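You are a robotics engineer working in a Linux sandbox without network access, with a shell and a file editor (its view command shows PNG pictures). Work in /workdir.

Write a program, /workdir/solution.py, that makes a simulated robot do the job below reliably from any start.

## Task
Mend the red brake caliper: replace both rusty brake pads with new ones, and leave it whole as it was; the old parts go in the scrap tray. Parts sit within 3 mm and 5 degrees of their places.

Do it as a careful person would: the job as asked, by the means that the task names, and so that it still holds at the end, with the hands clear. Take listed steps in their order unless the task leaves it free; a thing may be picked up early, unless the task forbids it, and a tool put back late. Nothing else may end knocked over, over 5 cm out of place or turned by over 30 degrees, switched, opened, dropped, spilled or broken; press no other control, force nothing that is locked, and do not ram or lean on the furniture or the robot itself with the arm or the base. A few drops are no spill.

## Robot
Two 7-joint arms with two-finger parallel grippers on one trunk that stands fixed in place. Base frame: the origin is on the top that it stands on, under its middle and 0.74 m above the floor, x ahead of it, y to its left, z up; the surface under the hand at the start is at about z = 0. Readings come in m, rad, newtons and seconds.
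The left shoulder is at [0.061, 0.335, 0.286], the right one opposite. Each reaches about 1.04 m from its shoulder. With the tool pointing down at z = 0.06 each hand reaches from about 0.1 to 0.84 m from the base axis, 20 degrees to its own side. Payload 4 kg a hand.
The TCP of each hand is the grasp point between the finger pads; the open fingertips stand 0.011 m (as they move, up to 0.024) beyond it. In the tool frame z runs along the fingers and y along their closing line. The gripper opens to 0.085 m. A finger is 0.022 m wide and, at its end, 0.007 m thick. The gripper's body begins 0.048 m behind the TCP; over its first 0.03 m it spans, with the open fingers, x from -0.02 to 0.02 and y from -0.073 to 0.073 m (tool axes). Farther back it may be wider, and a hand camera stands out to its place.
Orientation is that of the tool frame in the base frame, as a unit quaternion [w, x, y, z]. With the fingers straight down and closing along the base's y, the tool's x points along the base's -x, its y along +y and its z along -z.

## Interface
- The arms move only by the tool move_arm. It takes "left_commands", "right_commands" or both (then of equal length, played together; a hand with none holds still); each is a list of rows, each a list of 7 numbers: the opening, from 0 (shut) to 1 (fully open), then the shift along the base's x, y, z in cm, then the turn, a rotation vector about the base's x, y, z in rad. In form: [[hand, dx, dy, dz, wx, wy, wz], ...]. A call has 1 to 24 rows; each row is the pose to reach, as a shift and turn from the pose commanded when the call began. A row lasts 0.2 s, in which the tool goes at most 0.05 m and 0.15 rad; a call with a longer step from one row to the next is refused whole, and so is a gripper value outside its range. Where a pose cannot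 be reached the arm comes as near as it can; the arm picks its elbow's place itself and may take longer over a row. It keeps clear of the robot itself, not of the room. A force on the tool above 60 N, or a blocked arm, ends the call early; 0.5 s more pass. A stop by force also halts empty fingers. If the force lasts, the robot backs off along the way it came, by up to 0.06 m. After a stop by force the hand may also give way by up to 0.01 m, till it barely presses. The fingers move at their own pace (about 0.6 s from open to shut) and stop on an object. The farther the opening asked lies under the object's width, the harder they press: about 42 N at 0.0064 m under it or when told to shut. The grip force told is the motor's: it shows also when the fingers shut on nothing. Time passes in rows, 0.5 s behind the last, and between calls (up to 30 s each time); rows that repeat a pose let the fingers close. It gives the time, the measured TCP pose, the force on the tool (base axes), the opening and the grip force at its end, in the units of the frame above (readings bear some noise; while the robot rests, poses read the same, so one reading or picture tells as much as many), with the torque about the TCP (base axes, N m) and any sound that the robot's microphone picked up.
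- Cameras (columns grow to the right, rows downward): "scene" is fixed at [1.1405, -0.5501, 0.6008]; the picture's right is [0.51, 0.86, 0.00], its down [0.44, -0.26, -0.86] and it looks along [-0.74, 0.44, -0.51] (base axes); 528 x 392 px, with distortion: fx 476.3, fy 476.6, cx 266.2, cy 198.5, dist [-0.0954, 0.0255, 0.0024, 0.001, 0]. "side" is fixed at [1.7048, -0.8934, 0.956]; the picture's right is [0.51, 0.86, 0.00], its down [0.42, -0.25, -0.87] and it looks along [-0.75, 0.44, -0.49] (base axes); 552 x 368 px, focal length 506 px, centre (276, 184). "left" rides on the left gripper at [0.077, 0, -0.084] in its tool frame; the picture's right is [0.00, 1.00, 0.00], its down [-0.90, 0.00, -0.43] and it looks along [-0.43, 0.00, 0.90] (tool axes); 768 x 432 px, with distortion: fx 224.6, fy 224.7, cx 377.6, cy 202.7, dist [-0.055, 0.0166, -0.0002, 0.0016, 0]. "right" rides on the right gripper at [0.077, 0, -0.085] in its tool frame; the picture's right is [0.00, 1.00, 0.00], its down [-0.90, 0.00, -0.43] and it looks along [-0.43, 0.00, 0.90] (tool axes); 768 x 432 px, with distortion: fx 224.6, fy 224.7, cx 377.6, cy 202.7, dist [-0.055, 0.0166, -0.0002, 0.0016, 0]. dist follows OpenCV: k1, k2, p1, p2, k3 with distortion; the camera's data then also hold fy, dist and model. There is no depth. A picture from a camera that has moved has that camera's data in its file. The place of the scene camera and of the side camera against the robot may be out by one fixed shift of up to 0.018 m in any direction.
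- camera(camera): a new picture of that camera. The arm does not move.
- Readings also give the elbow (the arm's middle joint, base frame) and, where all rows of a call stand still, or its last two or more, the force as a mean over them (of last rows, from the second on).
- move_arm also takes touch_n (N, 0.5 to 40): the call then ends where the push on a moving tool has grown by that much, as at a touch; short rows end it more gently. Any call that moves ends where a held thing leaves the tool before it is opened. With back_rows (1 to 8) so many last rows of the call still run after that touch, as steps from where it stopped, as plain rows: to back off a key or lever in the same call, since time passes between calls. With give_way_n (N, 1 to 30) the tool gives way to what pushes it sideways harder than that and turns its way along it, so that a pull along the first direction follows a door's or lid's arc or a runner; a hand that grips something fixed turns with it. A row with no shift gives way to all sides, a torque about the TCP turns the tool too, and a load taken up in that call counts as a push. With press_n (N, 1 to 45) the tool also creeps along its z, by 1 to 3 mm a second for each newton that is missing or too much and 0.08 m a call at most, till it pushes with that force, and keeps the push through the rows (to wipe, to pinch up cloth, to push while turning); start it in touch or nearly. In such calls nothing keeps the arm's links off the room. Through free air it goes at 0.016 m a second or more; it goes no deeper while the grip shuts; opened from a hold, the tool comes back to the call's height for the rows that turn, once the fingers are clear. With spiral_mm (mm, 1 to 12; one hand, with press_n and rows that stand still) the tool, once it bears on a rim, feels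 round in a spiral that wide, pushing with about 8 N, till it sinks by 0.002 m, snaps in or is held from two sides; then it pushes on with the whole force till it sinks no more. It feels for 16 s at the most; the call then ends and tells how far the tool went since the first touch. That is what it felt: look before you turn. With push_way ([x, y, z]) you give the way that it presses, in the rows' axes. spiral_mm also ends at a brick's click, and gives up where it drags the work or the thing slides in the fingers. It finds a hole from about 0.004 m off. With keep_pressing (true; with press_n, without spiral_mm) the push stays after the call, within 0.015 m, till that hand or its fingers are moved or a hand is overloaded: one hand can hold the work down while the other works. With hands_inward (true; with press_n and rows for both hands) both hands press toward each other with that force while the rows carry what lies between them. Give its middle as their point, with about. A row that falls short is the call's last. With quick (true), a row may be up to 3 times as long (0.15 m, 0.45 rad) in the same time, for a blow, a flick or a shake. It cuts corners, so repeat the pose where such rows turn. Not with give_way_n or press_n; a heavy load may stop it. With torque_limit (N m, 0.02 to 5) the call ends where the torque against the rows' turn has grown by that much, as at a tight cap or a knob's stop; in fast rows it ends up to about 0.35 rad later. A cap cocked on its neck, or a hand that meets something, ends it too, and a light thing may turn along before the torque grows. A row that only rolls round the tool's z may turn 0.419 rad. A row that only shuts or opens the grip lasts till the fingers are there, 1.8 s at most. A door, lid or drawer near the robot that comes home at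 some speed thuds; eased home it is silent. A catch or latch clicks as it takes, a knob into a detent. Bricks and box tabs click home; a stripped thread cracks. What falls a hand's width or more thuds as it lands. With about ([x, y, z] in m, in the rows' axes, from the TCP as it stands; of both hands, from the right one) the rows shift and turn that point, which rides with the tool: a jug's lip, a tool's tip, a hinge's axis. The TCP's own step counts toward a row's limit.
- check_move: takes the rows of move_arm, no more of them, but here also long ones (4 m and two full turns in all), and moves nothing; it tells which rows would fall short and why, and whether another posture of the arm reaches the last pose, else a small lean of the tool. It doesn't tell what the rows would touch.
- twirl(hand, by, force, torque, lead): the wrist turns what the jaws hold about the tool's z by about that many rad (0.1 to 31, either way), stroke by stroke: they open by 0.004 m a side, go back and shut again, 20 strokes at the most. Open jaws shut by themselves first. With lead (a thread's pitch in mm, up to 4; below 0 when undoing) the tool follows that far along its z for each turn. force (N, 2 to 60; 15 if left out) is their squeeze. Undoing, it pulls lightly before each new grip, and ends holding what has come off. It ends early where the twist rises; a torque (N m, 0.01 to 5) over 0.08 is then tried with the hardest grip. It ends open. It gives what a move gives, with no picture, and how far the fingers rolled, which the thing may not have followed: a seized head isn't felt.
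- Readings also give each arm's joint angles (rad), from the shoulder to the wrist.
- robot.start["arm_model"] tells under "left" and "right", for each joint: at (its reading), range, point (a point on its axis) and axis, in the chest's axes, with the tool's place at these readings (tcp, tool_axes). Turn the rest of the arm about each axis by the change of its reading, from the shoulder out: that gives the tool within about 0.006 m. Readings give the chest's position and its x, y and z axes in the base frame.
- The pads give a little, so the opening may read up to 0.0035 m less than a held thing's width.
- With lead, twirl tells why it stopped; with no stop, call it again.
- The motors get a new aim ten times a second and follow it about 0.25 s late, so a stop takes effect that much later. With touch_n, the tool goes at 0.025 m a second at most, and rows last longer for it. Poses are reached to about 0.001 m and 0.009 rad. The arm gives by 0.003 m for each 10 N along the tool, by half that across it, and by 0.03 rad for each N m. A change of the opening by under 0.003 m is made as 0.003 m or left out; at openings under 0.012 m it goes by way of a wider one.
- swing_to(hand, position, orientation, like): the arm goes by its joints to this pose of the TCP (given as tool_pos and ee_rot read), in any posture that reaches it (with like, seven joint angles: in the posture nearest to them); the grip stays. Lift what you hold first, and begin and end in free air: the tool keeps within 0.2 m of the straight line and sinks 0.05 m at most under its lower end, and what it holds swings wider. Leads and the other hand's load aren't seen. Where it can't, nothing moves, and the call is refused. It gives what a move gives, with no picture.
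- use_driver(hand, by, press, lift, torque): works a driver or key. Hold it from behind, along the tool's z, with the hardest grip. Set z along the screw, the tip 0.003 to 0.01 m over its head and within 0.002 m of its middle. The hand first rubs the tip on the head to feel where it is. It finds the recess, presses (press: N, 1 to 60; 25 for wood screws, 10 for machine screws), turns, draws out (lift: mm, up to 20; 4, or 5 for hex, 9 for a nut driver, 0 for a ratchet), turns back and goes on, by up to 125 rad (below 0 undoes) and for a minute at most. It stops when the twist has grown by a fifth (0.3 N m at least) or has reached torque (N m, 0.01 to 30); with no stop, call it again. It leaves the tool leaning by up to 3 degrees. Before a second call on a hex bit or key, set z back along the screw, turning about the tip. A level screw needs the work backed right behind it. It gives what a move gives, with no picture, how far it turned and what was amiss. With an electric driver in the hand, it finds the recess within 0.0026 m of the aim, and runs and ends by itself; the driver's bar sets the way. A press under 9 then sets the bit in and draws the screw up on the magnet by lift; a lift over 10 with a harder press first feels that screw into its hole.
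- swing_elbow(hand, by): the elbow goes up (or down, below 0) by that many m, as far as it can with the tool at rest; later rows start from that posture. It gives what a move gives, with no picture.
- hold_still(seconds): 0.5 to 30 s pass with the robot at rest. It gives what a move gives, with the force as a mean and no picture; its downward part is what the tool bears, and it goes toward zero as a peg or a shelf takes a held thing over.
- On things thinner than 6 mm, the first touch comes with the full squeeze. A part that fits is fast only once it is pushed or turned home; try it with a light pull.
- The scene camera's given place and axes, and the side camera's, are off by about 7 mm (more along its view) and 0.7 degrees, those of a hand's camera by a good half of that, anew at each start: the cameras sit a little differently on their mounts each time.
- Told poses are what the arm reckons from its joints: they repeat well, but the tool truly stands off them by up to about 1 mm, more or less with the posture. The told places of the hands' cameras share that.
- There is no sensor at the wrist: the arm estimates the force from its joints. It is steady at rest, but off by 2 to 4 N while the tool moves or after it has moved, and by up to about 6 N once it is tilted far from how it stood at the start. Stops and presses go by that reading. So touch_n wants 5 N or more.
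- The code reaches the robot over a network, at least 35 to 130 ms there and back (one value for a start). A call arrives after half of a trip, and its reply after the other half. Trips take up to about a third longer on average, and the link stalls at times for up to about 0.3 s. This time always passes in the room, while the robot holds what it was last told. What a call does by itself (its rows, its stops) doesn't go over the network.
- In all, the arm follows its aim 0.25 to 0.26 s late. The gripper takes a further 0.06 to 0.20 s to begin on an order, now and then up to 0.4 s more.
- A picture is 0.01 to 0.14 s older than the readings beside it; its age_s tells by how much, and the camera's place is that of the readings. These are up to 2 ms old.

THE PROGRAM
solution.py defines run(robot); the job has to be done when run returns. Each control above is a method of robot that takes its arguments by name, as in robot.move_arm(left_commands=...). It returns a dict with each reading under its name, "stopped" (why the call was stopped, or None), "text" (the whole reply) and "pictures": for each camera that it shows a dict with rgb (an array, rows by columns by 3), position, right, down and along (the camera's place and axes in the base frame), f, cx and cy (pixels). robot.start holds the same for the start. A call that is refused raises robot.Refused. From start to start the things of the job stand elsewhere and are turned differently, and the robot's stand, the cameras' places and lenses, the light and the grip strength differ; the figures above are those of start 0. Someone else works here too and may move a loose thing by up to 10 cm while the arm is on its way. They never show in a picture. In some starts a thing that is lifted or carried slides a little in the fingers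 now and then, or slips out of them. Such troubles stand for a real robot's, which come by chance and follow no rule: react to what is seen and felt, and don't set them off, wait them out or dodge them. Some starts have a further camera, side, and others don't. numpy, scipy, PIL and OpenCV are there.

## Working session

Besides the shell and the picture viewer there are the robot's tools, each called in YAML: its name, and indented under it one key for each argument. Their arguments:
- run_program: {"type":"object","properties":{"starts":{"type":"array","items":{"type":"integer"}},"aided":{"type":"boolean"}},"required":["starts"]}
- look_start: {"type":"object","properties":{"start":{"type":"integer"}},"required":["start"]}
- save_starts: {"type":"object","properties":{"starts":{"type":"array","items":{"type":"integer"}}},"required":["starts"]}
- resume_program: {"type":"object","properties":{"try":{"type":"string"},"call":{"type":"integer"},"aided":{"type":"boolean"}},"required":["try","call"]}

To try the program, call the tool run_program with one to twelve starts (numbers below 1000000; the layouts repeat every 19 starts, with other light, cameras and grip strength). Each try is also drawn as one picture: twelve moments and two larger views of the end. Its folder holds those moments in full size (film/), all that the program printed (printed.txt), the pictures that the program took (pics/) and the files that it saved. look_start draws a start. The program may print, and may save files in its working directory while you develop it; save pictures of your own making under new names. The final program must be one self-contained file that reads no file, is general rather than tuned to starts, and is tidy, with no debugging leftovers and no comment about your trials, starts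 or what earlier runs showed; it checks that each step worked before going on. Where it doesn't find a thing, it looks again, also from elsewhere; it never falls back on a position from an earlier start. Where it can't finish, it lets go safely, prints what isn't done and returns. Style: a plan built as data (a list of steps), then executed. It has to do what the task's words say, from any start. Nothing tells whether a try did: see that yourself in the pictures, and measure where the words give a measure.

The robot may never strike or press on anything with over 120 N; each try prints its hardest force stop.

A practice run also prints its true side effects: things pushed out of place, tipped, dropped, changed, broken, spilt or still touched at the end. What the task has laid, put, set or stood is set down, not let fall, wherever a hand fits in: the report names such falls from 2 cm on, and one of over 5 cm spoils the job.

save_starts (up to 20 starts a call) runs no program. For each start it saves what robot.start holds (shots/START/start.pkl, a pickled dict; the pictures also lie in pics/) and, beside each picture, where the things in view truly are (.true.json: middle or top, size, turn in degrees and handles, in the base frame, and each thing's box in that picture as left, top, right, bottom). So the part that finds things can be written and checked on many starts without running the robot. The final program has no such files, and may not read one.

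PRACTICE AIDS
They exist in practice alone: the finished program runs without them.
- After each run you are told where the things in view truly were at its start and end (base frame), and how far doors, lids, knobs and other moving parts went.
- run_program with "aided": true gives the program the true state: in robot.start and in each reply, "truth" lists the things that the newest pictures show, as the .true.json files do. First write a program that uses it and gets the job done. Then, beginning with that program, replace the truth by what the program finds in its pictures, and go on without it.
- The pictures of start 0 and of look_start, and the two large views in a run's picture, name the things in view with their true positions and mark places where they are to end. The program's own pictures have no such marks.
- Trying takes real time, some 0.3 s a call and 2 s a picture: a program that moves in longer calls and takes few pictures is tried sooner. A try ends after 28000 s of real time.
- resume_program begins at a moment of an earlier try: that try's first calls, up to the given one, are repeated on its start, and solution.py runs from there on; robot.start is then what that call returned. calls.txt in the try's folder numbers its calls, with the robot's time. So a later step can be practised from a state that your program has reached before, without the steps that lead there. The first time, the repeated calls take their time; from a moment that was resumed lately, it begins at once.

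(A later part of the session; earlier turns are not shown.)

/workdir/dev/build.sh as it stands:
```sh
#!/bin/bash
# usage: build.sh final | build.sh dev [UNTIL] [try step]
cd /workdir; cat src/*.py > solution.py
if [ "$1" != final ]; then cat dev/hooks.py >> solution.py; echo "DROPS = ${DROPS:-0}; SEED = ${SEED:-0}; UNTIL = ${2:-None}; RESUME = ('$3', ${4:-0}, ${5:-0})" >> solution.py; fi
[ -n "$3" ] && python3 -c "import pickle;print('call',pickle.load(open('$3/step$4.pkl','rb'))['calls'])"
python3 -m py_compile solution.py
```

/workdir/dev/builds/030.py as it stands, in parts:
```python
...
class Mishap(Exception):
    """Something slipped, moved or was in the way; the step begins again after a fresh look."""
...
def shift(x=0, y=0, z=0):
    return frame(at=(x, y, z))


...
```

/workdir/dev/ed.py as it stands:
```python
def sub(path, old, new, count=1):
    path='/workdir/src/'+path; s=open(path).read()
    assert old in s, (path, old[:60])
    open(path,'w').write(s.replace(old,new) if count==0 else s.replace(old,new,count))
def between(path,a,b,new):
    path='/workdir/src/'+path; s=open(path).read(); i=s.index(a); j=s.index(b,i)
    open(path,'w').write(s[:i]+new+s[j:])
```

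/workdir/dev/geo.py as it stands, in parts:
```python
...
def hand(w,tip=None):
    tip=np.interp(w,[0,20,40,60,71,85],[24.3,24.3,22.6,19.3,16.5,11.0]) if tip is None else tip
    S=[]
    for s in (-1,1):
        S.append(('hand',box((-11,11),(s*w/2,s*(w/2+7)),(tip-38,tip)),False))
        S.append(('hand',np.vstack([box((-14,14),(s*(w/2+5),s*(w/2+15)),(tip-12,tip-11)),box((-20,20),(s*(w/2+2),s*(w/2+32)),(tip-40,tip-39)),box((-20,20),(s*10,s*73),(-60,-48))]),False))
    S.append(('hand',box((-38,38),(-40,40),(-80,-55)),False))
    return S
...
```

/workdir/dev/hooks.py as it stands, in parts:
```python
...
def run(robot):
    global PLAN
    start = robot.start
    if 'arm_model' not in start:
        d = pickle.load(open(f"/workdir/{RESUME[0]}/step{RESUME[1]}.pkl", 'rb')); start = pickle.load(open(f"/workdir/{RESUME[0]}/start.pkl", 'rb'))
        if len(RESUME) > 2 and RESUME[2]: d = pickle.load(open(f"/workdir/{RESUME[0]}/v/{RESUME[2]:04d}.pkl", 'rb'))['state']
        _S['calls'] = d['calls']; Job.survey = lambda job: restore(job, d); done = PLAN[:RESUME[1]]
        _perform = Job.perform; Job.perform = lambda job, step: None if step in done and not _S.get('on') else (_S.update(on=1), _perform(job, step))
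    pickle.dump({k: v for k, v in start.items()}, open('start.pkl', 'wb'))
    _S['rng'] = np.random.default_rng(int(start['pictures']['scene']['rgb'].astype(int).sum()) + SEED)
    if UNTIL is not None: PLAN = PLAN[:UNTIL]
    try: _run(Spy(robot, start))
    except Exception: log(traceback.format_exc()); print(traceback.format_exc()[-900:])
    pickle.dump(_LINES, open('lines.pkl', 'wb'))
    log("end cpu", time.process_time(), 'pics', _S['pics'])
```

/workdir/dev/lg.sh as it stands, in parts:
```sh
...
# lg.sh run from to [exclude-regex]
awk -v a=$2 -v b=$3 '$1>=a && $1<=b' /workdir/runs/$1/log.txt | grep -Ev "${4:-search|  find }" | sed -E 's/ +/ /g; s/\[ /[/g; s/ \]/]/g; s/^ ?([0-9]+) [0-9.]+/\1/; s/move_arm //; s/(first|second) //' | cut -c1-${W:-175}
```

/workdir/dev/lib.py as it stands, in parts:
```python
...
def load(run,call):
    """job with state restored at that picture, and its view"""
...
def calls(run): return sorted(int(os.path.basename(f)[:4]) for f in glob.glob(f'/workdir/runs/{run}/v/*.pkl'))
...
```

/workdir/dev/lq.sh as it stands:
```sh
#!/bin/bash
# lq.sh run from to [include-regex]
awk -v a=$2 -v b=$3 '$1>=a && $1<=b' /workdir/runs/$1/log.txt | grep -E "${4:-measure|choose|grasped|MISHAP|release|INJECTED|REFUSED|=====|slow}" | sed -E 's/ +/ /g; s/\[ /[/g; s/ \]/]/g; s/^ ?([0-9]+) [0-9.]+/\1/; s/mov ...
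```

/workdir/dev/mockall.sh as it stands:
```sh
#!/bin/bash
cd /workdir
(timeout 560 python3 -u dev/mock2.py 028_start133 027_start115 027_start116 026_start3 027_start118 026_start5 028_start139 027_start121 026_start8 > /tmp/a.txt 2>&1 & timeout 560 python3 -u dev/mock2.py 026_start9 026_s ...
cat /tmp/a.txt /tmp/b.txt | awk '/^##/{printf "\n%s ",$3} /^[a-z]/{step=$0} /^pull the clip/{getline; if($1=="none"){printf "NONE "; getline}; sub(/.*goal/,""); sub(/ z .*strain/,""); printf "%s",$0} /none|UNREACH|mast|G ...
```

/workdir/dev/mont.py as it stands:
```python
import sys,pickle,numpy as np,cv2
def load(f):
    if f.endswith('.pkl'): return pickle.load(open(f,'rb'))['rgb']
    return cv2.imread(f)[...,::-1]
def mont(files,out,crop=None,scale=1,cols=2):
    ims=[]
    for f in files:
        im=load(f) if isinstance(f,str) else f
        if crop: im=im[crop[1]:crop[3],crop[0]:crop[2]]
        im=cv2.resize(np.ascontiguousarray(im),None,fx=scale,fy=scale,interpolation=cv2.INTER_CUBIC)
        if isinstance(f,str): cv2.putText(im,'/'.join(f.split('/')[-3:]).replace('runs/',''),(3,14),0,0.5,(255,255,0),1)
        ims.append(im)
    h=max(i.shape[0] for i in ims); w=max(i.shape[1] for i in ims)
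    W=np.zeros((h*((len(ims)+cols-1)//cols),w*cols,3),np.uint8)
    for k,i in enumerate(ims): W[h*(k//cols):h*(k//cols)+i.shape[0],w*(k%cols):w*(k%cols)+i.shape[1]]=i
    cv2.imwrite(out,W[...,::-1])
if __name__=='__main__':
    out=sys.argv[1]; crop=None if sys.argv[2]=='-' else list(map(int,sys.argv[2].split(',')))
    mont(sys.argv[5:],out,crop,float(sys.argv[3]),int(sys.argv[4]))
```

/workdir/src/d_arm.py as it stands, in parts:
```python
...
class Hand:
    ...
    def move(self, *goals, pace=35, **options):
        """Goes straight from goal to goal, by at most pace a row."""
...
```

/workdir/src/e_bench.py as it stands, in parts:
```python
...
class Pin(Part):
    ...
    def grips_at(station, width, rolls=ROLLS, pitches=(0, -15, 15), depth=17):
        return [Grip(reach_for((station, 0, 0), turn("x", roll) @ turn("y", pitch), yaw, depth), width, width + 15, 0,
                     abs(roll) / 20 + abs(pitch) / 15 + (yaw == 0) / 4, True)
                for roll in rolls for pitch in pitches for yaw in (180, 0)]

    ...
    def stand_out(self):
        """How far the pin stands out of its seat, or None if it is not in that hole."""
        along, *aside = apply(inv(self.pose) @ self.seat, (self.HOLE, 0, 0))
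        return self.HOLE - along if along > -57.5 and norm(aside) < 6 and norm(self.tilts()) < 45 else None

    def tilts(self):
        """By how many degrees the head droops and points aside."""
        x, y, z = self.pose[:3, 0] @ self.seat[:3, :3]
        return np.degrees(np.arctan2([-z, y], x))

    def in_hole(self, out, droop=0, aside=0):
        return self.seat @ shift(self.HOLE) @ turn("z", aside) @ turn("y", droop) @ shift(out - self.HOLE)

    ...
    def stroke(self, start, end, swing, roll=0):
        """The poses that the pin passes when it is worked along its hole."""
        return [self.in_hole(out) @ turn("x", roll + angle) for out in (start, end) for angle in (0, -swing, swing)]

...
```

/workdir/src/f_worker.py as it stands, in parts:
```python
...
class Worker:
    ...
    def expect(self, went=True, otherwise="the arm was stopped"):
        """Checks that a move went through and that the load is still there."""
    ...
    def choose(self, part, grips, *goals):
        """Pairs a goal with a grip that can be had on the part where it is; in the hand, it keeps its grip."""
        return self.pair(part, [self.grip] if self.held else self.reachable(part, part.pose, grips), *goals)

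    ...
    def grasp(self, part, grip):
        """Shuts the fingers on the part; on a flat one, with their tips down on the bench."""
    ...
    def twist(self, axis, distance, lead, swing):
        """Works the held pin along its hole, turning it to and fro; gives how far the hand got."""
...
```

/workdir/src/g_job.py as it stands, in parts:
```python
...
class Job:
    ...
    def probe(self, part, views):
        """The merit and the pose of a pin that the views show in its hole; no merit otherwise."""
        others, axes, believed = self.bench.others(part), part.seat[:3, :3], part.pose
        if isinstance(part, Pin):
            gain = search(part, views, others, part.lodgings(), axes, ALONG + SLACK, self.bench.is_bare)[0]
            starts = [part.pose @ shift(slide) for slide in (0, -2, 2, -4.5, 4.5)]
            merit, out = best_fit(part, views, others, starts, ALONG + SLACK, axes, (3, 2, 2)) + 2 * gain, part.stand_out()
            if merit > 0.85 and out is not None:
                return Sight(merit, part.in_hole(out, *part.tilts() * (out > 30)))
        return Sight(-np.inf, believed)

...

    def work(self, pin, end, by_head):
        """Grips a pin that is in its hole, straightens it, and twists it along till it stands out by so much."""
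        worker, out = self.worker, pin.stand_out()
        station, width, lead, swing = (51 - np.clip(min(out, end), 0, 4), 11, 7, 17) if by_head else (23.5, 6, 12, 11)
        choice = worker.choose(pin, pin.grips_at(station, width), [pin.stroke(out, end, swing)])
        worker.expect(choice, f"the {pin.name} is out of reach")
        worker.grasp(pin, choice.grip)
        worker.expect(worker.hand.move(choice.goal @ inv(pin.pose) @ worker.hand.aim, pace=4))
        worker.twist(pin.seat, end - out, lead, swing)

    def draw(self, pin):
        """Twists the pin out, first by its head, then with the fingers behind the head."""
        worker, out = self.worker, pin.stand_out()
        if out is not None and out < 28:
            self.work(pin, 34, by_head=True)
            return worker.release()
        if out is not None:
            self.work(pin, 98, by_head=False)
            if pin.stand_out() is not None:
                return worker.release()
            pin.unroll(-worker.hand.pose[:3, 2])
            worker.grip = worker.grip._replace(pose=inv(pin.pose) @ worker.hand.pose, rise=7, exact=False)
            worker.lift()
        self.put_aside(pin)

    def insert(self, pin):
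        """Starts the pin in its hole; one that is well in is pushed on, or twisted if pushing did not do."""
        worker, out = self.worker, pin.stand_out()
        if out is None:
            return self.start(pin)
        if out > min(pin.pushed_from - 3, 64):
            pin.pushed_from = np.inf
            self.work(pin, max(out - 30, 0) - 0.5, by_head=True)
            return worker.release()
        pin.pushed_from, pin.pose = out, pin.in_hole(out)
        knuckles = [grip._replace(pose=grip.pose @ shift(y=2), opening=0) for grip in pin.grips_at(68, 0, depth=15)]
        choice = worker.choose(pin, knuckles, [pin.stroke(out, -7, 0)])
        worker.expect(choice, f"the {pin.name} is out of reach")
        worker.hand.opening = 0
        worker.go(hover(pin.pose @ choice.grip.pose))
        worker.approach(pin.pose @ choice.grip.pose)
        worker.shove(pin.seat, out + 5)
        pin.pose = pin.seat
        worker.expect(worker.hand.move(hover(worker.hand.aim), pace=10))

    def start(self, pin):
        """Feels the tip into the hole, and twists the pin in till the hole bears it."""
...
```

```bash
cd /workdir && W=150 dev/lq.sh 033_start187 520 1800 'measure|choose|grasped|MISHAP|release|felt|=====|drag|twist|left the|shove|Error'
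```

```text
(no output)
```

```bash
cd /workdir && sed -i "s/    if 'arm_model' not in start:/    if RESUME[0]:/" dev/hooks.py && python3 -c "
import pickle; print(pickle.load(open('runs/030_start187/start.pkl','rb'))['pictures'].keys())" && dev/build.sh dev None runs/030_start187 11
```

```text
dict_keys(['scene', 'right', 'left', 'side'])
call 663
```

resume_program:
  try: "030_start187"
  call: 663
  aided: true

```text
start 187: the program ran to its end; ended at 1427 s after 70 calls; force stops 0; side effects: none; picture: runs/034_start187/film.png
truly, at the start (base frame, m): new brake pad middle [0.802, 0.155, 0.036], turned 180.0 degrees; new brake pad middle [0.738, 0.155, 0.036], turned 180.0 degrees; cross spring middle [0.53, 0.135, 0.095], turned 180.0 degrees; pad pin middle [0.528, 0.162, 0.096], turned 88.0 degrees; pad pin middle [0.528, 0.108, 0.096], turned 88.0 degrees; pin clip middle [0.571, 0.135, 0.106], turned 180.0 degrees; rusty brake pad middle [0.552, 0.135, 0.072], turned 180.0 degrees; rusty brake pad middle [0.508, 0.135, 0.072], turned 0.0 degrees; scrap top [0.308, 0.218, 0.004], turned -164.0 degrees; leaflet middle [0.453, -0.174, 0.133], turned -168.0 degrees; scrap tray middle [0.308, 0.218, 0.015], turned -164.0 degrees
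truly, at the end (base frame, m): new brake pad middle [0.549, 0.134, 0.072], turned -180.0 degrees; new brake pad middle [0.511, 0.135, 0.072], turned 0.0 degrees; cross spring middle [0.53, 0.135, 0.095], turned 180.0 degrees; pad pin middle [0.528, 0.162, 0.096], turned -90.0 degrees; pad pin middle [0.528, 0.108, 0.096], turned -91.0 degrees; pin clip middle [0.571, 0.135, 0.106], turned 180.0 degrees; rusty brake pad middle [0.272, 0.195, 0.011], turned 15.0 degrees; rusty brake pad middle [0.335, 0.229, 0.008], turned 29.0 degrees; scrap top [0.308, 0.218, 0.004], turned -164.0 degrees; scrap tray middle [0.308, 0.218, 0.015], turned -164.0 degrees; leaflet middle [0.453, -0.174, 0.133], turned -168.0 degrees
Both pads are replaced and the caliper is whole again.
```

```bash
cd /workdir && W=150 dev/lq.sh 034_start187 520 1800 'measure|choose|grasped|MISHAP|release|felt|=====|drag|twist|left the|shove|Error';  dev/build.sh dev 10 runs/030_start172 9 559
```

```text
663 ===== snap the clip on cpu 0.43 pics 0
670 measure clip True [651 195 2.9] ypr [-24 -90 0.] err [-1.4 0.4 -0.1] ty -24 tilt 90
670 choose: none
670 choose grip [15 -0. -8.] [-10 0. 0.] w 72 cost 3.00 goal [700 260 3.] tool z [-0. 0. -10]
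682 grasped clip [659 191 15] w 72
688 release clip [700 259 2.6] ypr [-64 -89 49] [1.2 1.2 3.1]
694 measure clip True [700 259 3.] ypr [-15 -90 0.] err [-0.9 0. 0.] ty -15 tilt 90
694 choose grip [17 0. 25] [-3.4 0. -9.4] w 20 cost 0.80 goal [570 135 106] tool z [3.4 0. -9.4]
708 grasped clip [675 266 19] w 19
722 felt clip [-0.1 0.4 0.9] 8
724 release clip [570 136 102] ypr [-179 1. -0.2] seat [-0.9 -0.2 -3.7] [1.1 1.9 2.3]
731 measure clip True [570 135 106] ypr [-180 0. 0.] seat [0. 0. 0.] err [-1. 0.8 -0.] ty 180 tilt 0
call 514
```

resume_program:
  try: "030_start172"
  call: 559
  aided: true

```text
start 172: the program ran to its end; ended at 1905 s after 303 calls; force stops 0; side effects: none; picture: runs/035_start172/film.png
truly, at the start (base frame, m): new brake pad middle [0.145, 0.202, 0.036], turned -90.0 degrees; new brake pad middle [0.145, 0.138, 0.036], turned -90.0 degrees; cross spring middle [0.165, -0.07, 0.095], turned -90.0 degrees; pad pin middle [0.138, -0.072, 0.096], turned 178.0 degrees; pad pin middle [0.192, -0.072, 0.096], turned 178.0 degrees; pin clip middle [0.165, -0.029, 0.106], turned -90.0 degrees; rusty brake pad middle [0.165, -0.048, 0.072], turned -90.0 degrees; rusty brake pad middle [0.165, -0.092, 0.072], turned 90.0 degrees; scrap top [0.224, -0.352, 0.004], turned -105.0 degrees; leaflet middle [0.43, 0.022, 0.133], turned -89.0 degrees; scrap tray middle [0.224, -0.352, 0.015], turned -105.0 degrees
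truly, at the end (base frame, m): new brake pad middle [0.165, -0.051, 0.072], turned -90.0 degrees; new brake pad middle [0.166, -0.089, 0.072], turned 90.0 degrees; cross spring middle [0.165, -0.07, 0.095], turned -90.0 degrees; pad pin middle [0.137, -0.149, 0.092], turned 2.0 degrees; pad pin middle [0.34, -0.399, 0.004], turned 178.0 degrees; pin clip middle [0.439, -0.579, 0.003], turned 106.0 degrees; rusty brake pad middle [0.225, -0.389, 0.012], turned 76.0 degrees; rusty brake pad middle [0.222, -0.321, 0.008], turned 176.0 degrees; scrap top [0.224, -0.352, 0.004], turned -105.0 degrees; leaflet middle [0.43, 0.022, 0.133], turned -89.0 degrees
Stopped, because the first pin is out of reach. Not done: push the first pin home.
```

```bash
cd /workdir && W=150 dev/lq.sh 035_start172 520 1800 'measure|choose|grasped|MISHAP|release|felt|=====|drag|twist|left the|shove|Error'
```

```text
559 ===== push the pin home cpu 0.42 pics 0
563 measure pin True [137 -150 91] ypr [-90 5.9 0.] seat [78 -0.7 -4.9] err [0.3 -1.4 -1.] ty 2.0 tilt 96
563 choose: none
563 MISHAP in insert the pin is out of reach
573 measure pin True [137 -148 90] ypr [-90 6.3 0.] seat [76 -0.9 -5.1] err [0. 0.2 -1.2] ty 2.0 tilt 96
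573 choose: none
573 MISHAP in insert the pin is out of reach
586 measure pin True [137 -148 91] ypr [-90 6. 0.] seat [76 -0.8 -4.9] err [0.1 0.2 -1.] ty 2.0 tilt 96
586 choose: none
586 MISHAP in insert the pin is out of reach
599 measure pin True [137 -148 91] ypr [-90 5.3 0.] seat [76 -0.8 -4.3] err [0.1 0.4 -0.4] ty 2.0 tilt 96
599 choose: none
599 MISHAP in insert the pin is out of reach
612 measure pin True [137 -148 91] ypr [-90 5.8 0.] seat [76 -0.9 -4.7] err [0. 0.3 -0.8] ty 2.0 tilt 96
612 choose: none
612 MISHAP in insert the pin is out of reach
625 measure pin True [137 -148 90] ypr [-90 6.2 0.] seat [76 -0.9 -5.] err [0. 0.4 -1.1] ty 2.0 tilt 96
625 choose: none
625 MISHAP in insert the pin is out of reach
638 measure pin True [137 -148 90] ypr [-90 6.1 0.] seat [76 -0.8 -5.] err [0.1 0.2 -1.1] ty 2.0 tilt 96
638 choose: none
638 MISHAP in insert the pin is out of reach
651 measure pin True [137 -148 91] ypr [-90 5.2 0.] seat [76 -0.9 -4.2] err [0.1 0.3 -0.3] ty 2.0 tilt 96
651 choose: none
651 MISHAP in insert the pin is out of reach
664 measure pin True [137 -148 91] ypr [-90 5.6 0.] seat [76 -0.8 -4.6] err [0.1 0.2 -0.7] ty 2.0 tilt 96
664 choose: none
664 MISHAP in insert the pin is out of reach
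677 measure pin True [137 -148 90] ypr [-90 6.3 0.] seat [76 -0.9 -5.1] err [0. 0.3 -1.2] ty 2.0 tilt 96
677 choose: none
677 MISHAP in insert the pin is out of reach
690 measure pin True [137 -148 91] ypr [-90 5.6 0.] seat [76 -0.8 -4.5] err [0.1 0.3 -0.6] ty 2.0 tilt 96
690 choose: none
690 MISHAP in insert the pin is out of reach
703 measure pin True [137 -148 90] ypr [-90 6.4 0.] seat [76 -0.8 -5.1] err [0.2 0.4 -1.2] ty 2.0 tilt 96
703 choose: none
703 MISHAP in insert the pin is out of reach
716 measure pin True [137 -148 91] ypr [-90 5.5 0.] seat [76 -0.9 -4.5] err [0.1 0.2 -0.6] ty 2.0 tilt 96
716 choose: none
716 MISHAP in insert the pin is out of reach
729 measure pin True [137 -148 91] ypr [-90 5.8 0.] seat [76 -0.9 -4.7] err [-0. 0.4 -0.8] ty 2.0 tilt 96
729 choose: none
729 MISHAP in insert the pin is out of reach
742 measure pin True [137 -148 91] ypr [-90 5.9 0.] seat [76 -0.8 -4.7] err [0.1 0.4 -0.8] ty 2.0 tilt 96
742 choose: none
742 MISHAP in insert the pin is out of reach
755 measure pin True [137 -148 91] ypr [-90 5.7 0.] seat [76 -0.8 -4.6] err [0.1 0.3 -0.7] ty 2.0 tilt 96
755 choose: none
755 MISHAP in insert the pin is out of reach
768 measure pin True [137 -148 91] ypr [-90 5.5 0.] seat [76 -0.8 -4.5] err [0.1 0.3 -0.6] ty 2.0 tilt 96
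768 choose: none
768 MISHAP in insert the pin is out of reach
781 measure pin True [137 -148 91] ypr [-90 5.2 0.] seat [76 -0.8 -4.2] err [0.1 0.2 -0.3] ty 2.0 tilt 96
781 choose: none
781 MISHAP in insert the pin is out of reach
794 measure pin True [137 -148 91] ypr [-90 5.9 0.] seat [76 -0.7 -4.8] err [0.2 0.2 -0.9] ty 2.0 tilt 96
794 choose: none
794 MISHAP in insert the pin is out of reach
807 measure pin True [137 -148 91] ypr [-90 5.3 0.] seat [76 -0.8 -4.2] err [0.2 0.4 -0.4] ty 2.0 tilt 96
807 choose: none
807 MISHAP in insert the pin is out of reach
820 measure pin True [137 -148 91] ypr [-90 5.2 0.] seat [76 -0.8 -4.2] err [0.1 0.3 -0.3] ty 2.0 tilt 96
820 choose: none
820 MISHAP in insert the pin is out of reach
833 measure pin True [137 -148 91] ypr [-90 6. 0.] seat [76 -0.9 -4.8] err [-0. 0.3 -1.] ty 2.0 tilt 96
833 choose: none
833 MISHAP in insert the pin is out of reach
846 measure pin True [137 -148 91] ypr [-90 5.8 0.] seat [76 -0.9 -4.7] err [0. 0.4 -0.8] ty 2.0 tilt 96
846 choose: none
846 MISHAP in insert the pin is out of reach
859 measure pin True [137 -148 91] ypr [-90 5.5 0.] seat [76 -0.9 -4.4] err [0. 0.4 -0.5] ty 2.0 tilt 96
859 choose: none
859 MISHAP in insert the pin is out of reach
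860 MISHAP in perform the pin is out of reach
```

```bash
cd /workdir && cat > /tmp/r2.py <<'E'
exec(open('/workdir/dev/lib.py').read())
for run in ('030_start172','029_start167'):
  d=pickle.load(open(f'runs/{run}/step0.pkl','rb')); job,v=load(run,[c for c in calls(run) if c>d['calls']][0]); w=job.worker; job.parts['clip'].pose=None
  for n in ('first pin','second pin'):
    p=job.parts[n]
    for out,droop in ((55,2),(64,3),(70,3),(77,6),(84,15),(84,-15)):
        p.pose=p.in_hole(out,droop); r=[]
        for g,sw in ((p.grips_at(47,11),17),(p.grips_at(47,11,pitches=(0,-15,15,-30,30)),17),(p.grips_at(23.5,6),11),(p.grips_at(5,6),11)):
            c=w.choose(p,g,[p.stroke(out,out-30,sw)]); r.append(c and round(c.cost,1))
        p.pose=p.in_hole(out)
        for pit in ((0,-15,15),(0,-15,15,-30,30)):
            c=w.choose(p,[g._replace(pose=g.pose@shift(y=2),opening=0) for g in p.grips_at(68,0,pitches=pit,depth=15)],[p.stroke(out,-7,0)]); r.append(c and round(c.cost,1))
        print(run,n,out,droop,*r)
    p.pose=p.seat
E
python3 /tmp/r2.py
```

```text
030_start172 first pin 55 2 2.9 2.9 None None 2.0 2.0
030_start172 first pin 64 3 3.3 3.3 2.3 None 2.2 2.2
030_start172 first pin 70 3 3.5 3.5 2.4 None 2.3 2.3
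030_start172 first pin 77 6 None 4.0 2.3 2.3 2.4 2.4
030_start172 first pin 84 15 None None 3.1 None 2.6 2.6
030_start172 first pin 84 -15 None 4.1 2.4 2.3 2.6 2.6
030_start172 second pin 55 2 2.6 2.6 None None 1.2 1.2
030_start172 second pin 64 3 3.0 2.8 1.8 None 1.3 1.3
030_start172 second pin 70 3 None 2.8 1.9 None 1.3 1.3
030_start172 second pin 77 6 None 2.8 1.9 1.9 1.4 1.4
030_start172 second pin 84 15 None 3.4 2.6 2.2 1.4 1.4
030_start172 second pin 84 -15 None 3.0 2.0 1.9 1.4 1.4
029_start167 first pin 55 2 2.6 2.6 None None 2.0 2.0
029_start167 first pin 64 3 2.8 2.8 2.3 None 2.2 2.2
029_start167 first pin 70 3 2.9 2.9 2.2 None 2.3 2.3
029_start167 first pin 77 6 3.3 3.3 2.3 2.3 2.5 2.5
029_start167 first pin 84 15 None None 2.7 2.8 2.8 2.8
029_start167 first pin 84 -15 3.1 3.1 2.4 2.0 2.8 2.8
029_start167 second pin 55 2 2.0 2.0 None None 1.2 1.2
029_start167 second pin 64 3 2.3 2.3 1.4 None 1.3 1.3
029_start167 second pin 70 3 2.4 2.4 1.4 None 1.3 1.3
029_start167 second pin 77 6 2.7 2.7 1.6 1.3 1.4 1.4
029_start167 second pin 84 15 3.7 3.1 2.1 1.7 1.4 1.4
029_start167 second pin 84 -15 2.6 2.6 1.6 1.4 1.4 1.4
```

```bash
cd /workdir && cat > /tmp/e.py <<'E'
exec(open('/workdir/dev/ed.py').read())
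between('g_job.py','    def work(self','    def draw(self','''    def work(self, pin, end):
        """Grips a pin that is in its hole, straightens it, and twists it along till it stands out by so much."""
        worker, out = self.worker, pin.stand_out()
        head, neck = (51 - np.clip(min(out, end), 0, 4), 11, 7, 17), (23.5, 6, 12, 11)
        for station, width, lead, swing in (neck, head) if end > 90 else (head, neck):
            choice = worker.choose(pin, pin.grips_at(station, width), [pin.stroke(out, end, swing)])
            if choice:
                worker.grasp(pin, choice.grip)
                worker.expect(worker.hand.move(choice.goal @ inv(pin.pose) @ worker.hand.aim, pace=4))
                return worker.twist(pin.seat, end - out, lead, swing)
        raise Mishap(f"the {pin.name} is out of reach")

''')
sub('g_job.py',', by_head=True)',')',0)
sub('g_job.py',', by_head=False)',')',0)
sub('g_job.py','if out > min(pin.pushed_from - 3, 64):','if out > pin.pushed_from - 3 or norm(pin.tilts()) > 4:')
sub('g_job.py','one that is well in is pushed on, or twisted if pushing did not do.','one that is in it is pushed on, or twisted if it is askew or pushing did not do.')
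E
python3 /tmp/e.py; dev/build.sh dev 10 runs/030_start172 9 559
```

```text
call 514
```

resume_program:
  try: "030_start172"
  call: 559
  aided: true

```text
start 172: the program ran to its end; ended at 1333 s after 78 calls; force stops 0; side effects: none; picture: runs/036_start172/film.png
truly, at the start (base frame, m): new brake pad middle [0.145, 0.202, 0.036], turned -90.0 degrees; new brake pad middle [0.145, 0.138, 0.036], turned -90.0 degrees; cross spring middle [0.165, -0.07, 0.095], turned -90.0 degrees; pad pin middle [0.138, -0.072, 0.096], turned 178.0 degrees; pad pin middle [0.192, -0.072, 0.096], turned 178.0 degrees; pin clip middle [0.165, -0.029, 0.106], turned -90.0 degrees; rusty brake pad middle [0.165, -0.048, 0.072], turned -90.0 degrees; rusty brake pad middle [0.165, -0.092, 0.072], turned 90.0 degrees; scrap top [0.224, -0.352, 0.004], turned -105.0 degrees; leaflet middle [0.43, 0.022, 0.133], turned -89.0 degrees; scrap tray middle [0.224, -0.352, 0.015], turned -105.0 degrees
truly, at the end (base frame, m): new brake pad middle [0.165, -0.051, 0.072], turned -90.0 degrees; new brake pad middle [0.165, -0.089, 0.072], turned 90.0 degrees; cross spring middle [0.165, -0.07, 0.095], turned -90.0 degrees; pad pin middle [0.138, -0.071, 0.096], turned 0.0 degrees; pad pin middle [0.34, -0.399, 0.004], turned 178.0 degrees; pin clip middle [0.439, -0.579, 0.003], turned 106.0 degrees; rusty brake pad middle [0.225, -0.389, 0.012], turned 76.0 degrees; rusty brake pad middle [0.222, -0.321, 0.008], turned 176.0 degrees; scrap top [0.224, -0.352, 0.004], turned -105.0 degrees; leaflet middle [0.43, 0.022, 0.133], turned -89.0 degrees
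Both pads are replaced and the caliper is whole again.
```

```bash
cd /workdir && W=150 dev/lq.sh 036_start172 520 1800 'measure|choose|grasped|MISHAP|release|felt|=====|drag|twist|left the|shove|Error' | head -50
```

```text
559 ===== push the pin home cpu 0.36 pics 0
563 measure pin True [137 -148 91] ypr [-90 5.5 0.] seat [77 -0.8 -4.5] err [0.1 0.1 -0.6] ty 2.0 tilt 96
563 choose: none
563 choose grip [19 6.2 15] [2.6 -3.6 -9.] w 6 cost 2.16 goal [137 -149 96] tool z [-3.6 -2.6 -9.]
571 grasped pin [143 -169 104] w 5.90
588 twist -30 -> 30 [2.6 -2.8 2.2]
588 release pin [138 -119 96] ypr [-89 0.3 0.2] seat [47 0.4 0.6] [2.6 -2.8 2.2]
596 measure pin True [137 -120 95] ypr [-89 0.2 0.] seat [48 0. -0.1] err [-0.2 -1.9 -0.2] ty 0.0 tilt 89
596 choose grip [68 5.8 14] [-0. -5. -8.7] w 0 cost 1.72 goal [137 -121 96] tool z [-5. -0. -8.7]
614 shove 53 [65 5.8 14] [-0.6 -0.1 -1.1]
620 measure pin True [137 -70 95] ypr [-89 0. 0.] seat [-1.5 0. 0.] err [-0.4 1.5 -0.1] ty 0.0 tilt 89
620 choose grip [68 3.8 14] [-0. -3.7 -9.3] w 0 cost 1.26 goal [137 -70 96] tool z [-3.7 -0. -9.3]
629 shove 3.50 [66 3.7 14] [-1.8 1. -3.2]
635 measure pin True [137 -71 95] ypr [-89 0. 0.] seat [-0.6 0. 0.] err [-0.4 -0.4 -0.1] ty 0.0 tilt 90
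```

```bash
cd /workdir && cat > /tmp/e.py <<'E'
exec(open('/workdir/dev/ed.py').read())
sub('g_job.py','part.in_hole(out, *part.tilts() * (out > 30))','part.in_hole(max(out, 0), *part.tilts() * (out > 30))')
E
python3 /tmp/e.py; dev/mockall.sh | cut -c1-200;  DROPS=0.3 SEED=3 dev/build.sh dev; cp solution.py dev/builds/037.py; rm -rf dev/builds/src_037; cp -r src dev/builds/src_037
```

```text
0 [ 660. -220. 3.] 0.0 3.1s | first new pad: none 0s | clip c 0.0 | cpu 30 225 clip 686.0 -230.0
1 [ 440. -580. 3.] 0.0 1.3s | second new pad: none 0s | clip c 0.0 | cpu 36 387 clip 633.0 34.0
2 [ 760. -240. 3.] 0.0 3.8s | first new pad: none 0s | clip c 0.0 | cpu 28 218 clip 707.0 -152.0
3 [ 640. -280. 3.] 0.0 2.8s | first new pad: none 0s | clip c 0.3 | cpu 35 231 clip 654.0 -223.0
4 [760. 40. 3.] 0.0 2.8s | clip c 0.0 | cpu 30 370 clip 572.0 89.0
5 [ 940. -220. 3.] 0.0 7.3s | clip c 0.0 | cpu 29 260 clip 873.0 -164.0
6 [840. 280. 3.] 0.0 4.1s | second new pad: none 0s | clip c 0.8 | cpu 34 231 clip 818.0 156.0
7 [ 640. -260. 3.] 0.0 3.6s | first new pad: none 0s | clip c 0.4 | cpu 29 232 clip 648.0 -195.0
8 [260. -80. 3.] 0.0 5.0s | second new pad: none 0s | clip c 0.8 | cpu 33 239 clip 681.0 75.0
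9 [340. 80. 3.] 0.6 4.3s | second new pad: none 0s | second new pad: UNREACHABLE [797. | clip c 2.5 | cpu 32 288 clip 483.0 79.0
10 [ 660. -260. 3.] 0.0 3.0s | first new pad: none 0s | clip c 0.1 | cpu 31 230 clip 658.0 -191.0
11 [ 660. -280. 3.] 0.0 2.8s | first new pad: none 0s | clip c 0.1 | cpu 30 229 clip 665.0 -217.0
12 [700. 260. 3.] 0.0 2.2s | second new pad: none 0s | clip c 0.8 | cpu 37 249 clip 751.0 239.0
13 [ 660. -260. 3.] 0.0 2.4s | first new pad: none 0s | clip c 0.1 | cpu 32 230 clip 658.0 -191.0
14 [760. -20. 3.] 0.0 4.7s | first new pad: none 0s | first new pad: mast/hill -19.8 | first new pad: mast/hill -38.3 | clip c 0.0 | cpu 30 299 clip 813.0 -97.0
15 [ 500. -480. 3.] 0.0 1.4s | second new pad: none 0s | clip c 0.0 | cpu 36 391 clip 573.0 122.0
16 [800. 260. 3.] 0.0 8.7s | second new pad: none 0s | clip c 0.8 | cpu 37 239 clip 812.0 227.0
18 [680. 300. 3.] 0.0 4.0s | second new pad: none 0s | clip c 0.9 | cpu 25 254 clip 722.0 182.0
```

run_program:
  starts: [186,189,190,191,193,195,198,199]
  aided: true

```text
start 186: the program ran to its end; ended at 1279 s after 615 calls; force stops 0; side effects: none; picture: runs/037_start186/film.png
truly, at the start (base frame, m): new brake pad middle [0.145, 0.202, 0.036], turned -90.0 degrees; new brake pad middle [0.145, 0.138, 0.036], turned -90.0 degrees; cross spring middle [0.165, -0.07, 0.095], turned -90.0 degrees; pad pin middle [0.138, -0.072, 0.096], turned 178.0 degrees; pad pin middle [0.192, -0.072, 0.096], turned 178.0 degrees; pin clip middle [0.165, -0.029, 0.106], turned -90.0 degrees; rusty brake pad middle [0.165, -0.048, 0.072], turned -90.0 degrees; rusty brake pad middle [0.165, -0.092, 0.072], turned 90.0 degrees; scrap top [0.22, -0.335, 0.004], turned -69.0 degrees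; leaflet middle [0.418, 0.055, 0.133], turned -69.0 degrees; scrap tray middle [0.22, -0.335, 0.015], turned -69.0 degrees
truly, at the end (base frame, m): new brake pad middle [0.143, 0.202, 0.036], turned -90.0 degrees; new brake pad middle [0.165, -0.088, 0.072], turned 90.0 degrees; cross spring middle [0.32, -0.5, 0.012], turned -90.0 degrees; pad pin middle [0.337, -0.301, 0.004], turned 32.0 degrees; pad pin middle [0.4, -0.4, 0.004], turned 133.0 degrees; pin clip middle [0.289, -0.158, 0.003], turned 82.0 degrees; rusty brake pad middle [0.222, -0.374, 0.008], turned 115.0 degrees; rusty brake pad middle [0.23, -0.294, 0.008], turned -154.0 degrees; scrap top [0.22, -0.334, 0.004], turned -69.0 degrees; leaflet middle [0.418, 0.055, 0.133], turned -69.0 degrees
Stopped, because the arm was stopped. Not done: fit the second new pad; put the spring back; push the first pin home; push the second pin home; snap the clip on.

start 189: the program ran to its end; ended at 2175 s after 1022 calls; force stops 0; side effects: none; picture: runs/037_start189/film.png
truly, at the start (base frame, m): new brake pad middle [0.802, 0.155, 0.036], turned 180.0 degrees; new brake pad middle [0.738, 0.155, 0.036], turned 180.0 degrees; cross spring middle [0.53, 0.135, 0.095], turned 180.0 degrees; pad pin middle [0.528, 0.162, 0.096], turned 88.0 degrees; pad pin middle [0.528, 0.108, 0.096], turned 88.0 degrees; pin clip middle [0.571, 0.135, 0.106], turned 180.0 degrees; rusty brake pad middle [0.552, 0.135, 0.072], turned 180.0 degrees; rusty brake pad middle [0.508, 0.135, 0.072], turned 0.0 degrees; scrap top [0.256, 0.256, 0.004], turned -154.0 degrees; leaflet middle [0.452, -0.143, 0.133], turned -169.0 degrees; scrap tray middle [0.256, 0.256, 0.015], turned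 -154.0 degrees
truly, at the end (base frame, m): new brake pad middle [0.549, 0.135, 0.072], turned -180.0 degrees; new brake pad middle [0.511, 0.135, 0.072], turned 0.0 degrees; cross spring middle [0.53, 0.135, 0.095], turned -180.0 degrees; pad pin middle [0.528, 0.162, 0.096], turned -90.0 degrees; pad pin middle [0.528, 0.108, 0.096], turned 88.0 degrees; pin clip middle [0.877, 0.01, 0.003], turned 37.0 degrees; rusty brake pad middle [0.206, 0.246, 0.008], turned -149.0 degrees; rusty brake pad middle [0.284, 0.262, 0.008], turned -73.0 degrees; scrap top [0.255, 0.256, 0.004], turned -155.0 degrees; leaflet middle [0.452, -0.143, 0.133], turned -169.0 degrees; scrap tray middle [0.255, 0.256, 0.015], turned -155.0 degrees
Stopped, because there is no way to move the clip. Not done: snap the clip on.

start 190: the program ran to its end; ended at 2330 s after 1178 calls; force stops 0; side effects: none; picture: runs/037_start190/film.png
truly, at the start (base frame, m): new brake pad middle [0.198, -0.155, 0.036], turned 0.0 degrees; new brake pad middle [0.262, -0.155, 0.036], turned 0.0 degrees; cross spring middle [0.47, -0.135, 0.095], turned 0.0 degrees; pad pin middle [0.472, -0.162, 0.096], turned -92.0 degrees; pad pin middle [0.472, -0.108, 0.096], turned -92.0 degrees; pin clip middle [0.429, -0.135, 0.106], turned 0.0 degrees; rusty brake pad middle [0.448, -0.135, 0.072], turned 0.0 degrees; rusty brake pad middle [0.492, -0.135, 0.072], turned 180.0 degrees; scrap top [0.729, -0.093, 0.004], turned -26.0 degrees; leaflet middle [0.569, 0.152, 0.133], turned -4.0 degrees
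truly, at the end (base frame, m): new brake pad middle [0.489, -0.136, 0.072], turned 180.0 degrees; new brake pad middle [0.452, -0.135, 0.072], turned 0.0 degrees; cross spring middle [0.47, -0.134, 0.095], turned 0.0 degrees; pad pin middle [0.473, -0.162, 0.096], turned -90.0 degrees; pad pin middle [0.472, -0.108, 0.096], turned 90.0 degrees; pin clip middle [0.429, -0.135, 0.106], turned 0.0 degrees; rusty brake pad middle [0.688, -0.089, 0.008], turned -27.0 degrees; rusty brake pad middle [0.76, -0.099, 0.008], turned 64.0 degrees; scrap top [0.729, -0.093, 0.004], turned -26.0 degrees; leaflet middle [0.569, 0.152, 0.133], turned -4.0 degrees
Both pads are replaced and the caliper is whole again.

start 191: the program ran to its end; ended at 1431 s after 605 calls; force stops 1, the hardest at 72 N; side effects: none; picture: runs/037_start191/film.png
truly, at the start (base frame, m): new brake pad middle [0.145, 0.202, 0.036], turned -90.0 degrees; new brake pad middle [0.145, 0.138, 0.036], turned -90.0 degrees; cross spring middle [0.165, -0.07, 0.095], turned -90.0 degrees; pad pin middle [0.138, -0.072, 0.096], turned 178.0 degrees; pad pin middle [0.192, -0.072, 0.096], turned 178.0 degrees; pin clip middle [0.165, -0.029, 0.106], turned -90.0 degrees; rusty brake pad middle [0.165, -0.048, 0.072], turned -90.0 degrees; rusty brake pad middle [0.165, -0.092, 0.072], turned 90.0 degrees; scrap top [0.224, -0.352, 0.004], turned -105.0 degrees; leaflet middle [0.43, 0.022, 0.133], turned -89.0 degrees; scrap tray middle [0.224, -0.352, 0.015], turned -105.0 degrees
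truly, at the end (base frame, m): new brake pad middle [0.145, 0.202, 0.036], turned -90.0 degrees; new brake pad middle [0.732, -0.223, 0.102], turned -173.0 degrees; cross spring middle [0.38, -0.32, 0.012], turned -150.0 degrees; pad pin middle [0.24, 0.1, 0.004], turned -32.0 degrees; pad pin middle [0.263, -0.393, 0.008], turned -10.0 degrees; pin clip middle [0.5, -0.52, 0.003], turned 120.0 degrees; rusty brake pad middle [0.205, -0.385, 0.008], turned -15.0 degrees; rusty brake pad middle [0.225, -0.316, 0.036], turned 77.0 degrees; scrap top [0.224, -0.352, 0.004], turned -105.0 degrees
Stopped, because the arm was stopped. Not done: fit the first new pad; fit the second new pad; put the spring back; push the first pin home; push the second pin home; snap the clip on.

start 193: the program ran to its end; ended at 1791 s after 902 calls; force stops 0; side effects: none; picture: runs/037_start193/film.png
truly, at the start (base frame, m): new brake pad middle [0.198, -0.155, 0.036], turned 0.0 degrees; new brake pad middle [0.262, -0.155, 0.036], turned 0.0 degrees; cross spring middle [0.47, -0.135, 0.095], turned 0.0 degrees; pad pin middle [0.472, -0.162, 0.096], turned -92.0 degrees; pad pin middle [0.472, -0.108, 0.096], turned -92.0 degrees; pin clip middle [0.429, -0.135, 0.106], turned 0.0 degrees; rusty brake pad middle [0.448, -0.135, 0.072], turned 0.0 degrees; rusty brake pad middle [0.492, -0.135, 0.072], turned 180.0 degrees; scrap top [0.68, -0.135, 0.004], turned -20.0 degrees; leaflet middle [0.415, 0.112, 0.133], turned -11.0 degrees; scrap tray middle [0.68, -0.135, 0.015], turned -20.0 degrees
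truly, at the end (base frame, m): new brake pad middle [0.489, -0.135, 0.072], turned -180.0 degrees; new brake pad middle [0.451, -0.135, 0.072], turned 0.0 degrees; cross spring middle [0.47, -0.135, 0.095], turned -1.0 degrees; pad pin middle [0.472, -0.162, 0.096], turned -89.0 degrees; pad pin middle [0.472, -0.108, 0.096], turned -95.0 degrees; pin clip middle [0.429, -0.135, 0.106], turned 0.0 degrees; rusty brake pad middle [0.646, -0.135, 0.012], turned 26.0 degrees; rusty brake pad middle [0.716, -0.128, 0.008], turned 76.0 degrees; scrap top [0.68, -0.135, 0.004], turned -20.0 degrees; leaflet middle [0.415, 0.112, 0.133], turned -11.0 degrees; scrap tray middle [0.68, -0.135, 0.015], turned -20.0 degrees
Both pads are replaced and the caliper is whole again.

start 195: the program ran to its end; ended at 1063 s after 457 calls; force stops 0; side effects: none; picture: runs/037_start195/film.png
truly, at the start (base frame, m): new brake pad middle [0.198, -0.155, 0.036], turned 0.0 degrees; new brake pad middle [0.262, -0.155, 0.036], turned 0.0 degrees; cross spring middle [0.47, -0.135, 0.095], turned 0.0 degrees; pad pin middle [0.472, -0.162, 0.096], turned -92.0 degrees; pad pin middle [0.472, -0.108, 0.096], turned -92.0 degrees; pin clip middle [0.429, -0.135, 0.106], turned 0.0 degrees; rusty brake pad middle [0.448, -0.135, 0.072], turned 0.0 degrees; rusty brake pad middle [0.492, -0.135, 0.072], turned 180.0 degrees; scrap top [0.727, -0.183, 0.004], turned 33.0 degrees; leaflet middle [0.47, 0.13, 0.133], turned -8.0 degrees; scrap tray middle [0.727, -0.183, 0.015], turned 33.0 degrees
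truly, at the end (base frame, m): new brake pad middle [0.556, 0.024, 0.008], turned -17.0 degrees; new brake pad middle [0.262, -0.155, 0.036], turned 0.0 degrees; cross spring middle [0.601, -0.28, 0.012], turned 0.0 degrees; pad pin middle [0.342, -0.198, 0.004], turned -176.0 degrees; pad pin middle [0.459, -0.28, 0.004], turned 87.0 degrees; pin clip middle [0.919, -0.221, 0.003], turned -152.0 degrees; rusty brake pad middle [0.773, -0.174, 0.008], turned 165.0 degrees; rusty brake pad middle [0.706, -0.199, 0.008], turned 46.0 degrees; scrap top [0.727, -0.183, 0.004], turned 33.0 degrees; leaflet middle [0.471, 0.179, 0.133], turned 2.0 degrees
Stopped, because the first new pad was not found. Not done: fit the first new pad; fit the second new pad; put the spring back; push the first pin home; push the second pin home; snap the clip on.

start 198: the program ran to its end; ended at 1716 s after 497 calls; force stops 0; side effects: none; picture: runs/037_start198/film.png
truly, at the start (base frame, m): new brake pad middle [0.802, 0.155, 0.036], turned 180.0 degrees; new brake pad middle [0.738, 0.155, 0.036], turned 180.0 degrees; cross spring middle [0.53, 0.135, 0.095], turned 180.0 degrees; pad pin middle [0.528, 0.162, 0.096], turned 88.0 degrees; pad pin middle [0.528, 0.108, 0.096], turned 88.0 degrees; pin clip middle [0.571, 0.135, 0.106], turned 180.0 degrees; rusty brake pad middle [0.552, 0.135, 0.072], turned 180.0 degrees; rusty brake pad middle [0.508, 0.135, 0.072], turned 0.0 degrees; scrap top [0.292, 0.253, 0.004], turned -170.0 degrees; leaflet middle [0.605, -0.166, 0.133], turned -166.0 degrees; scrap tray middle [0.292, 0.253, 0.015], turned -170.0 degrees
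truly, at the end (base frame, m): new brake pad middle [0.545, 0.133, 0.102], turned -174.0 degrees; new brake pad middle [0.511, 0.135, 0.072], turned 0.0 degrees; cross spring middle [0.281, 0.099, 0.012], turned -105.0 degrees; pad pin middle [0.381, 0.102, 0.004], turned 173.0 degrees; pad pin middle [0.66, 0.2, 0.004], turned 172.0 degrees; pin clip middle [0.262, -0.099, 0.003], turned -105.0 degrees; rusty brake pad middle [0.242, 0.257, 0.008], turned 158.0 degrees; rusty brake pad middle [0.323, 0.249, 0.008], turned -22.0 degrees; scrap top [0.292, 0.253, 0.004], turned -170.0 degrees; leaflet middle [0.605, -0.166, 0.133], turned -166.0 degrees; scrap tray middle [0.292, 0.253, 0.015], turned -170.0 degrees
Stopped, because there is no way to move the second new pad. Not done: fit the second new pad; put the spring back; push the first pin home; push the second pin home; snap the clip on.

start 199: the program ran to its end; ended at 1709 s after 735 calls; force stops 0; side effects: none; picture: runs/037_start199/film.png
truly, at the start (base frame, m): new brake pad middle [0.802, 0.155, 0.036], turned 180.0 degrees; new brake pad middle [0.738, 0.155, 0.036], turned 180.0 degrees; cross spring middle [0.53, 0.135, 0.095], turned 180.0 degrees; pad pin middle [0.528, 0.162, 0.096], turned 88.0 degrees; pad pin middle [0.528, 0.108, 0.096], turned 88.0 degrees; pin clip middle [0.571, 0.135, 0.106], turned 180.0 degrees; rusty brake pad middle [0.552, 0.135, 0.072], turned 180.0 degrees; rusty brake pad middle [0.508, 0.135, 0.072], turned 0.0 degrees; scrap top [0.227, 0.252, 0.004], turned 170.0 degrees; leaflet middle [0.63, -0.085, 0.133], turned -164.0 degrees; scrap tray middle [0.227, 0.252, 0.015], turned 170.0 degrees
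truly, at the end (base frame, m): 
Stopped, because there is no way to move the first new pad. Not done: fit the first new pad; fit the second new pad; put the spring back; push the first pin home; push the second pin home; snap the clip on.
```

```bash
cd /workdir; for s in 186 191 199; do echo "## $s"; grep -E "INJECTED|MISHAP|=====" runs/037_start$s/log.txt | sed -E 's/ +/ /g; s/^ ?([0-9]+) [0-9.]+/\1/; s/ cpu.*//' | uniq -f1 -c | sed -E 's/^ +1 //' | cut -c1-110 | tail -22; done
```

```text
## 186
23 ===== pull the clip off
40 INJECTED DROP clip [287.5 -24.6 281.3]
42 MISHAP in go the clip slipped out of the fingers
74 ===== draw the first pin
113 MISHAP in twist the first pin slipped out of the fingers
197 ===== draw the second pin
289 ===== lift the spring off
316 ===== scrap the first old pad
338 INJECTED DROP first old pad [ 238.2 -277.6 116.1]
340 MISHAP in go the first old pad slipped out of the fingers
366 ===== scrap the second old pad
405 ===== fit the first new pad
439 ===== fit the second new pad
458 INJECTED DROP second new pad [148.7 202.4 91.1]
460 MISHAP in take the second new pad slipped out of the fingers
     23 524 MISHAP in find the arm was stopped
613 MISHAP in perform the arm was stopped
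## 191
23 ===== pull the clip off
72 ===== draw the first pin
137 ===== draw the second pin
173 MISHAP in twist the second pin slipped out of the fingers
279 INJECTED DROP second pin [ 263. -369.9 135.4]
281 MISHAP in go the second pin slipped out of the fingers
294 ===== lift the spring off
321 ===== scrap the first old pad
342 INJECTED DROP first old pad [ 227.2 -290.7 90.7]
344 MISHAP in scrap the first old pad slipped out of the fingers
353 ===== scrap the second old pad
388 ===== fit the first new pad
408 MISHAP in go the first new pad slipped out of the fingers
510 INJECTED DROP first new pad [ 405.3 -445.5 94.6]
512 MISHAP in go the first new pad slipped out of the fingers
     18 539 MISHAP in go the arm was stopped
592 MISHAP in perform the arm was stopped
      3 593 MISHAP in go the arm was stopped
## 199
24 ===== pull the clip off
55 ===== draw the first pin
91 MISHAP in twist the first pin slipped out of the fingers
208 ===== draw the second pin
269 ===== lift the spring off
285 INJECTED DROP spring [460.5 95.2 158.9]
287 MISHAP in go the spring slipped out of the fingers
315 ===== scrap the first old pad
348 ===== scrap the second old pad
367 INJECTED DROP second old pad [552.2 134.2 128.3]
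369 MISHAP in take the second old pad slipped out of the fingers
414 ===== fit the first new pad
433 INJECTED DROP first new pad [585.9 128.6 177.8]
435 MISHAP in go the first new pad slipped out of the fingers
     23 446 MISHAP in drag there is no way to move the first new pad
733 MISHAP in perform there is no way to move the first new pad
```

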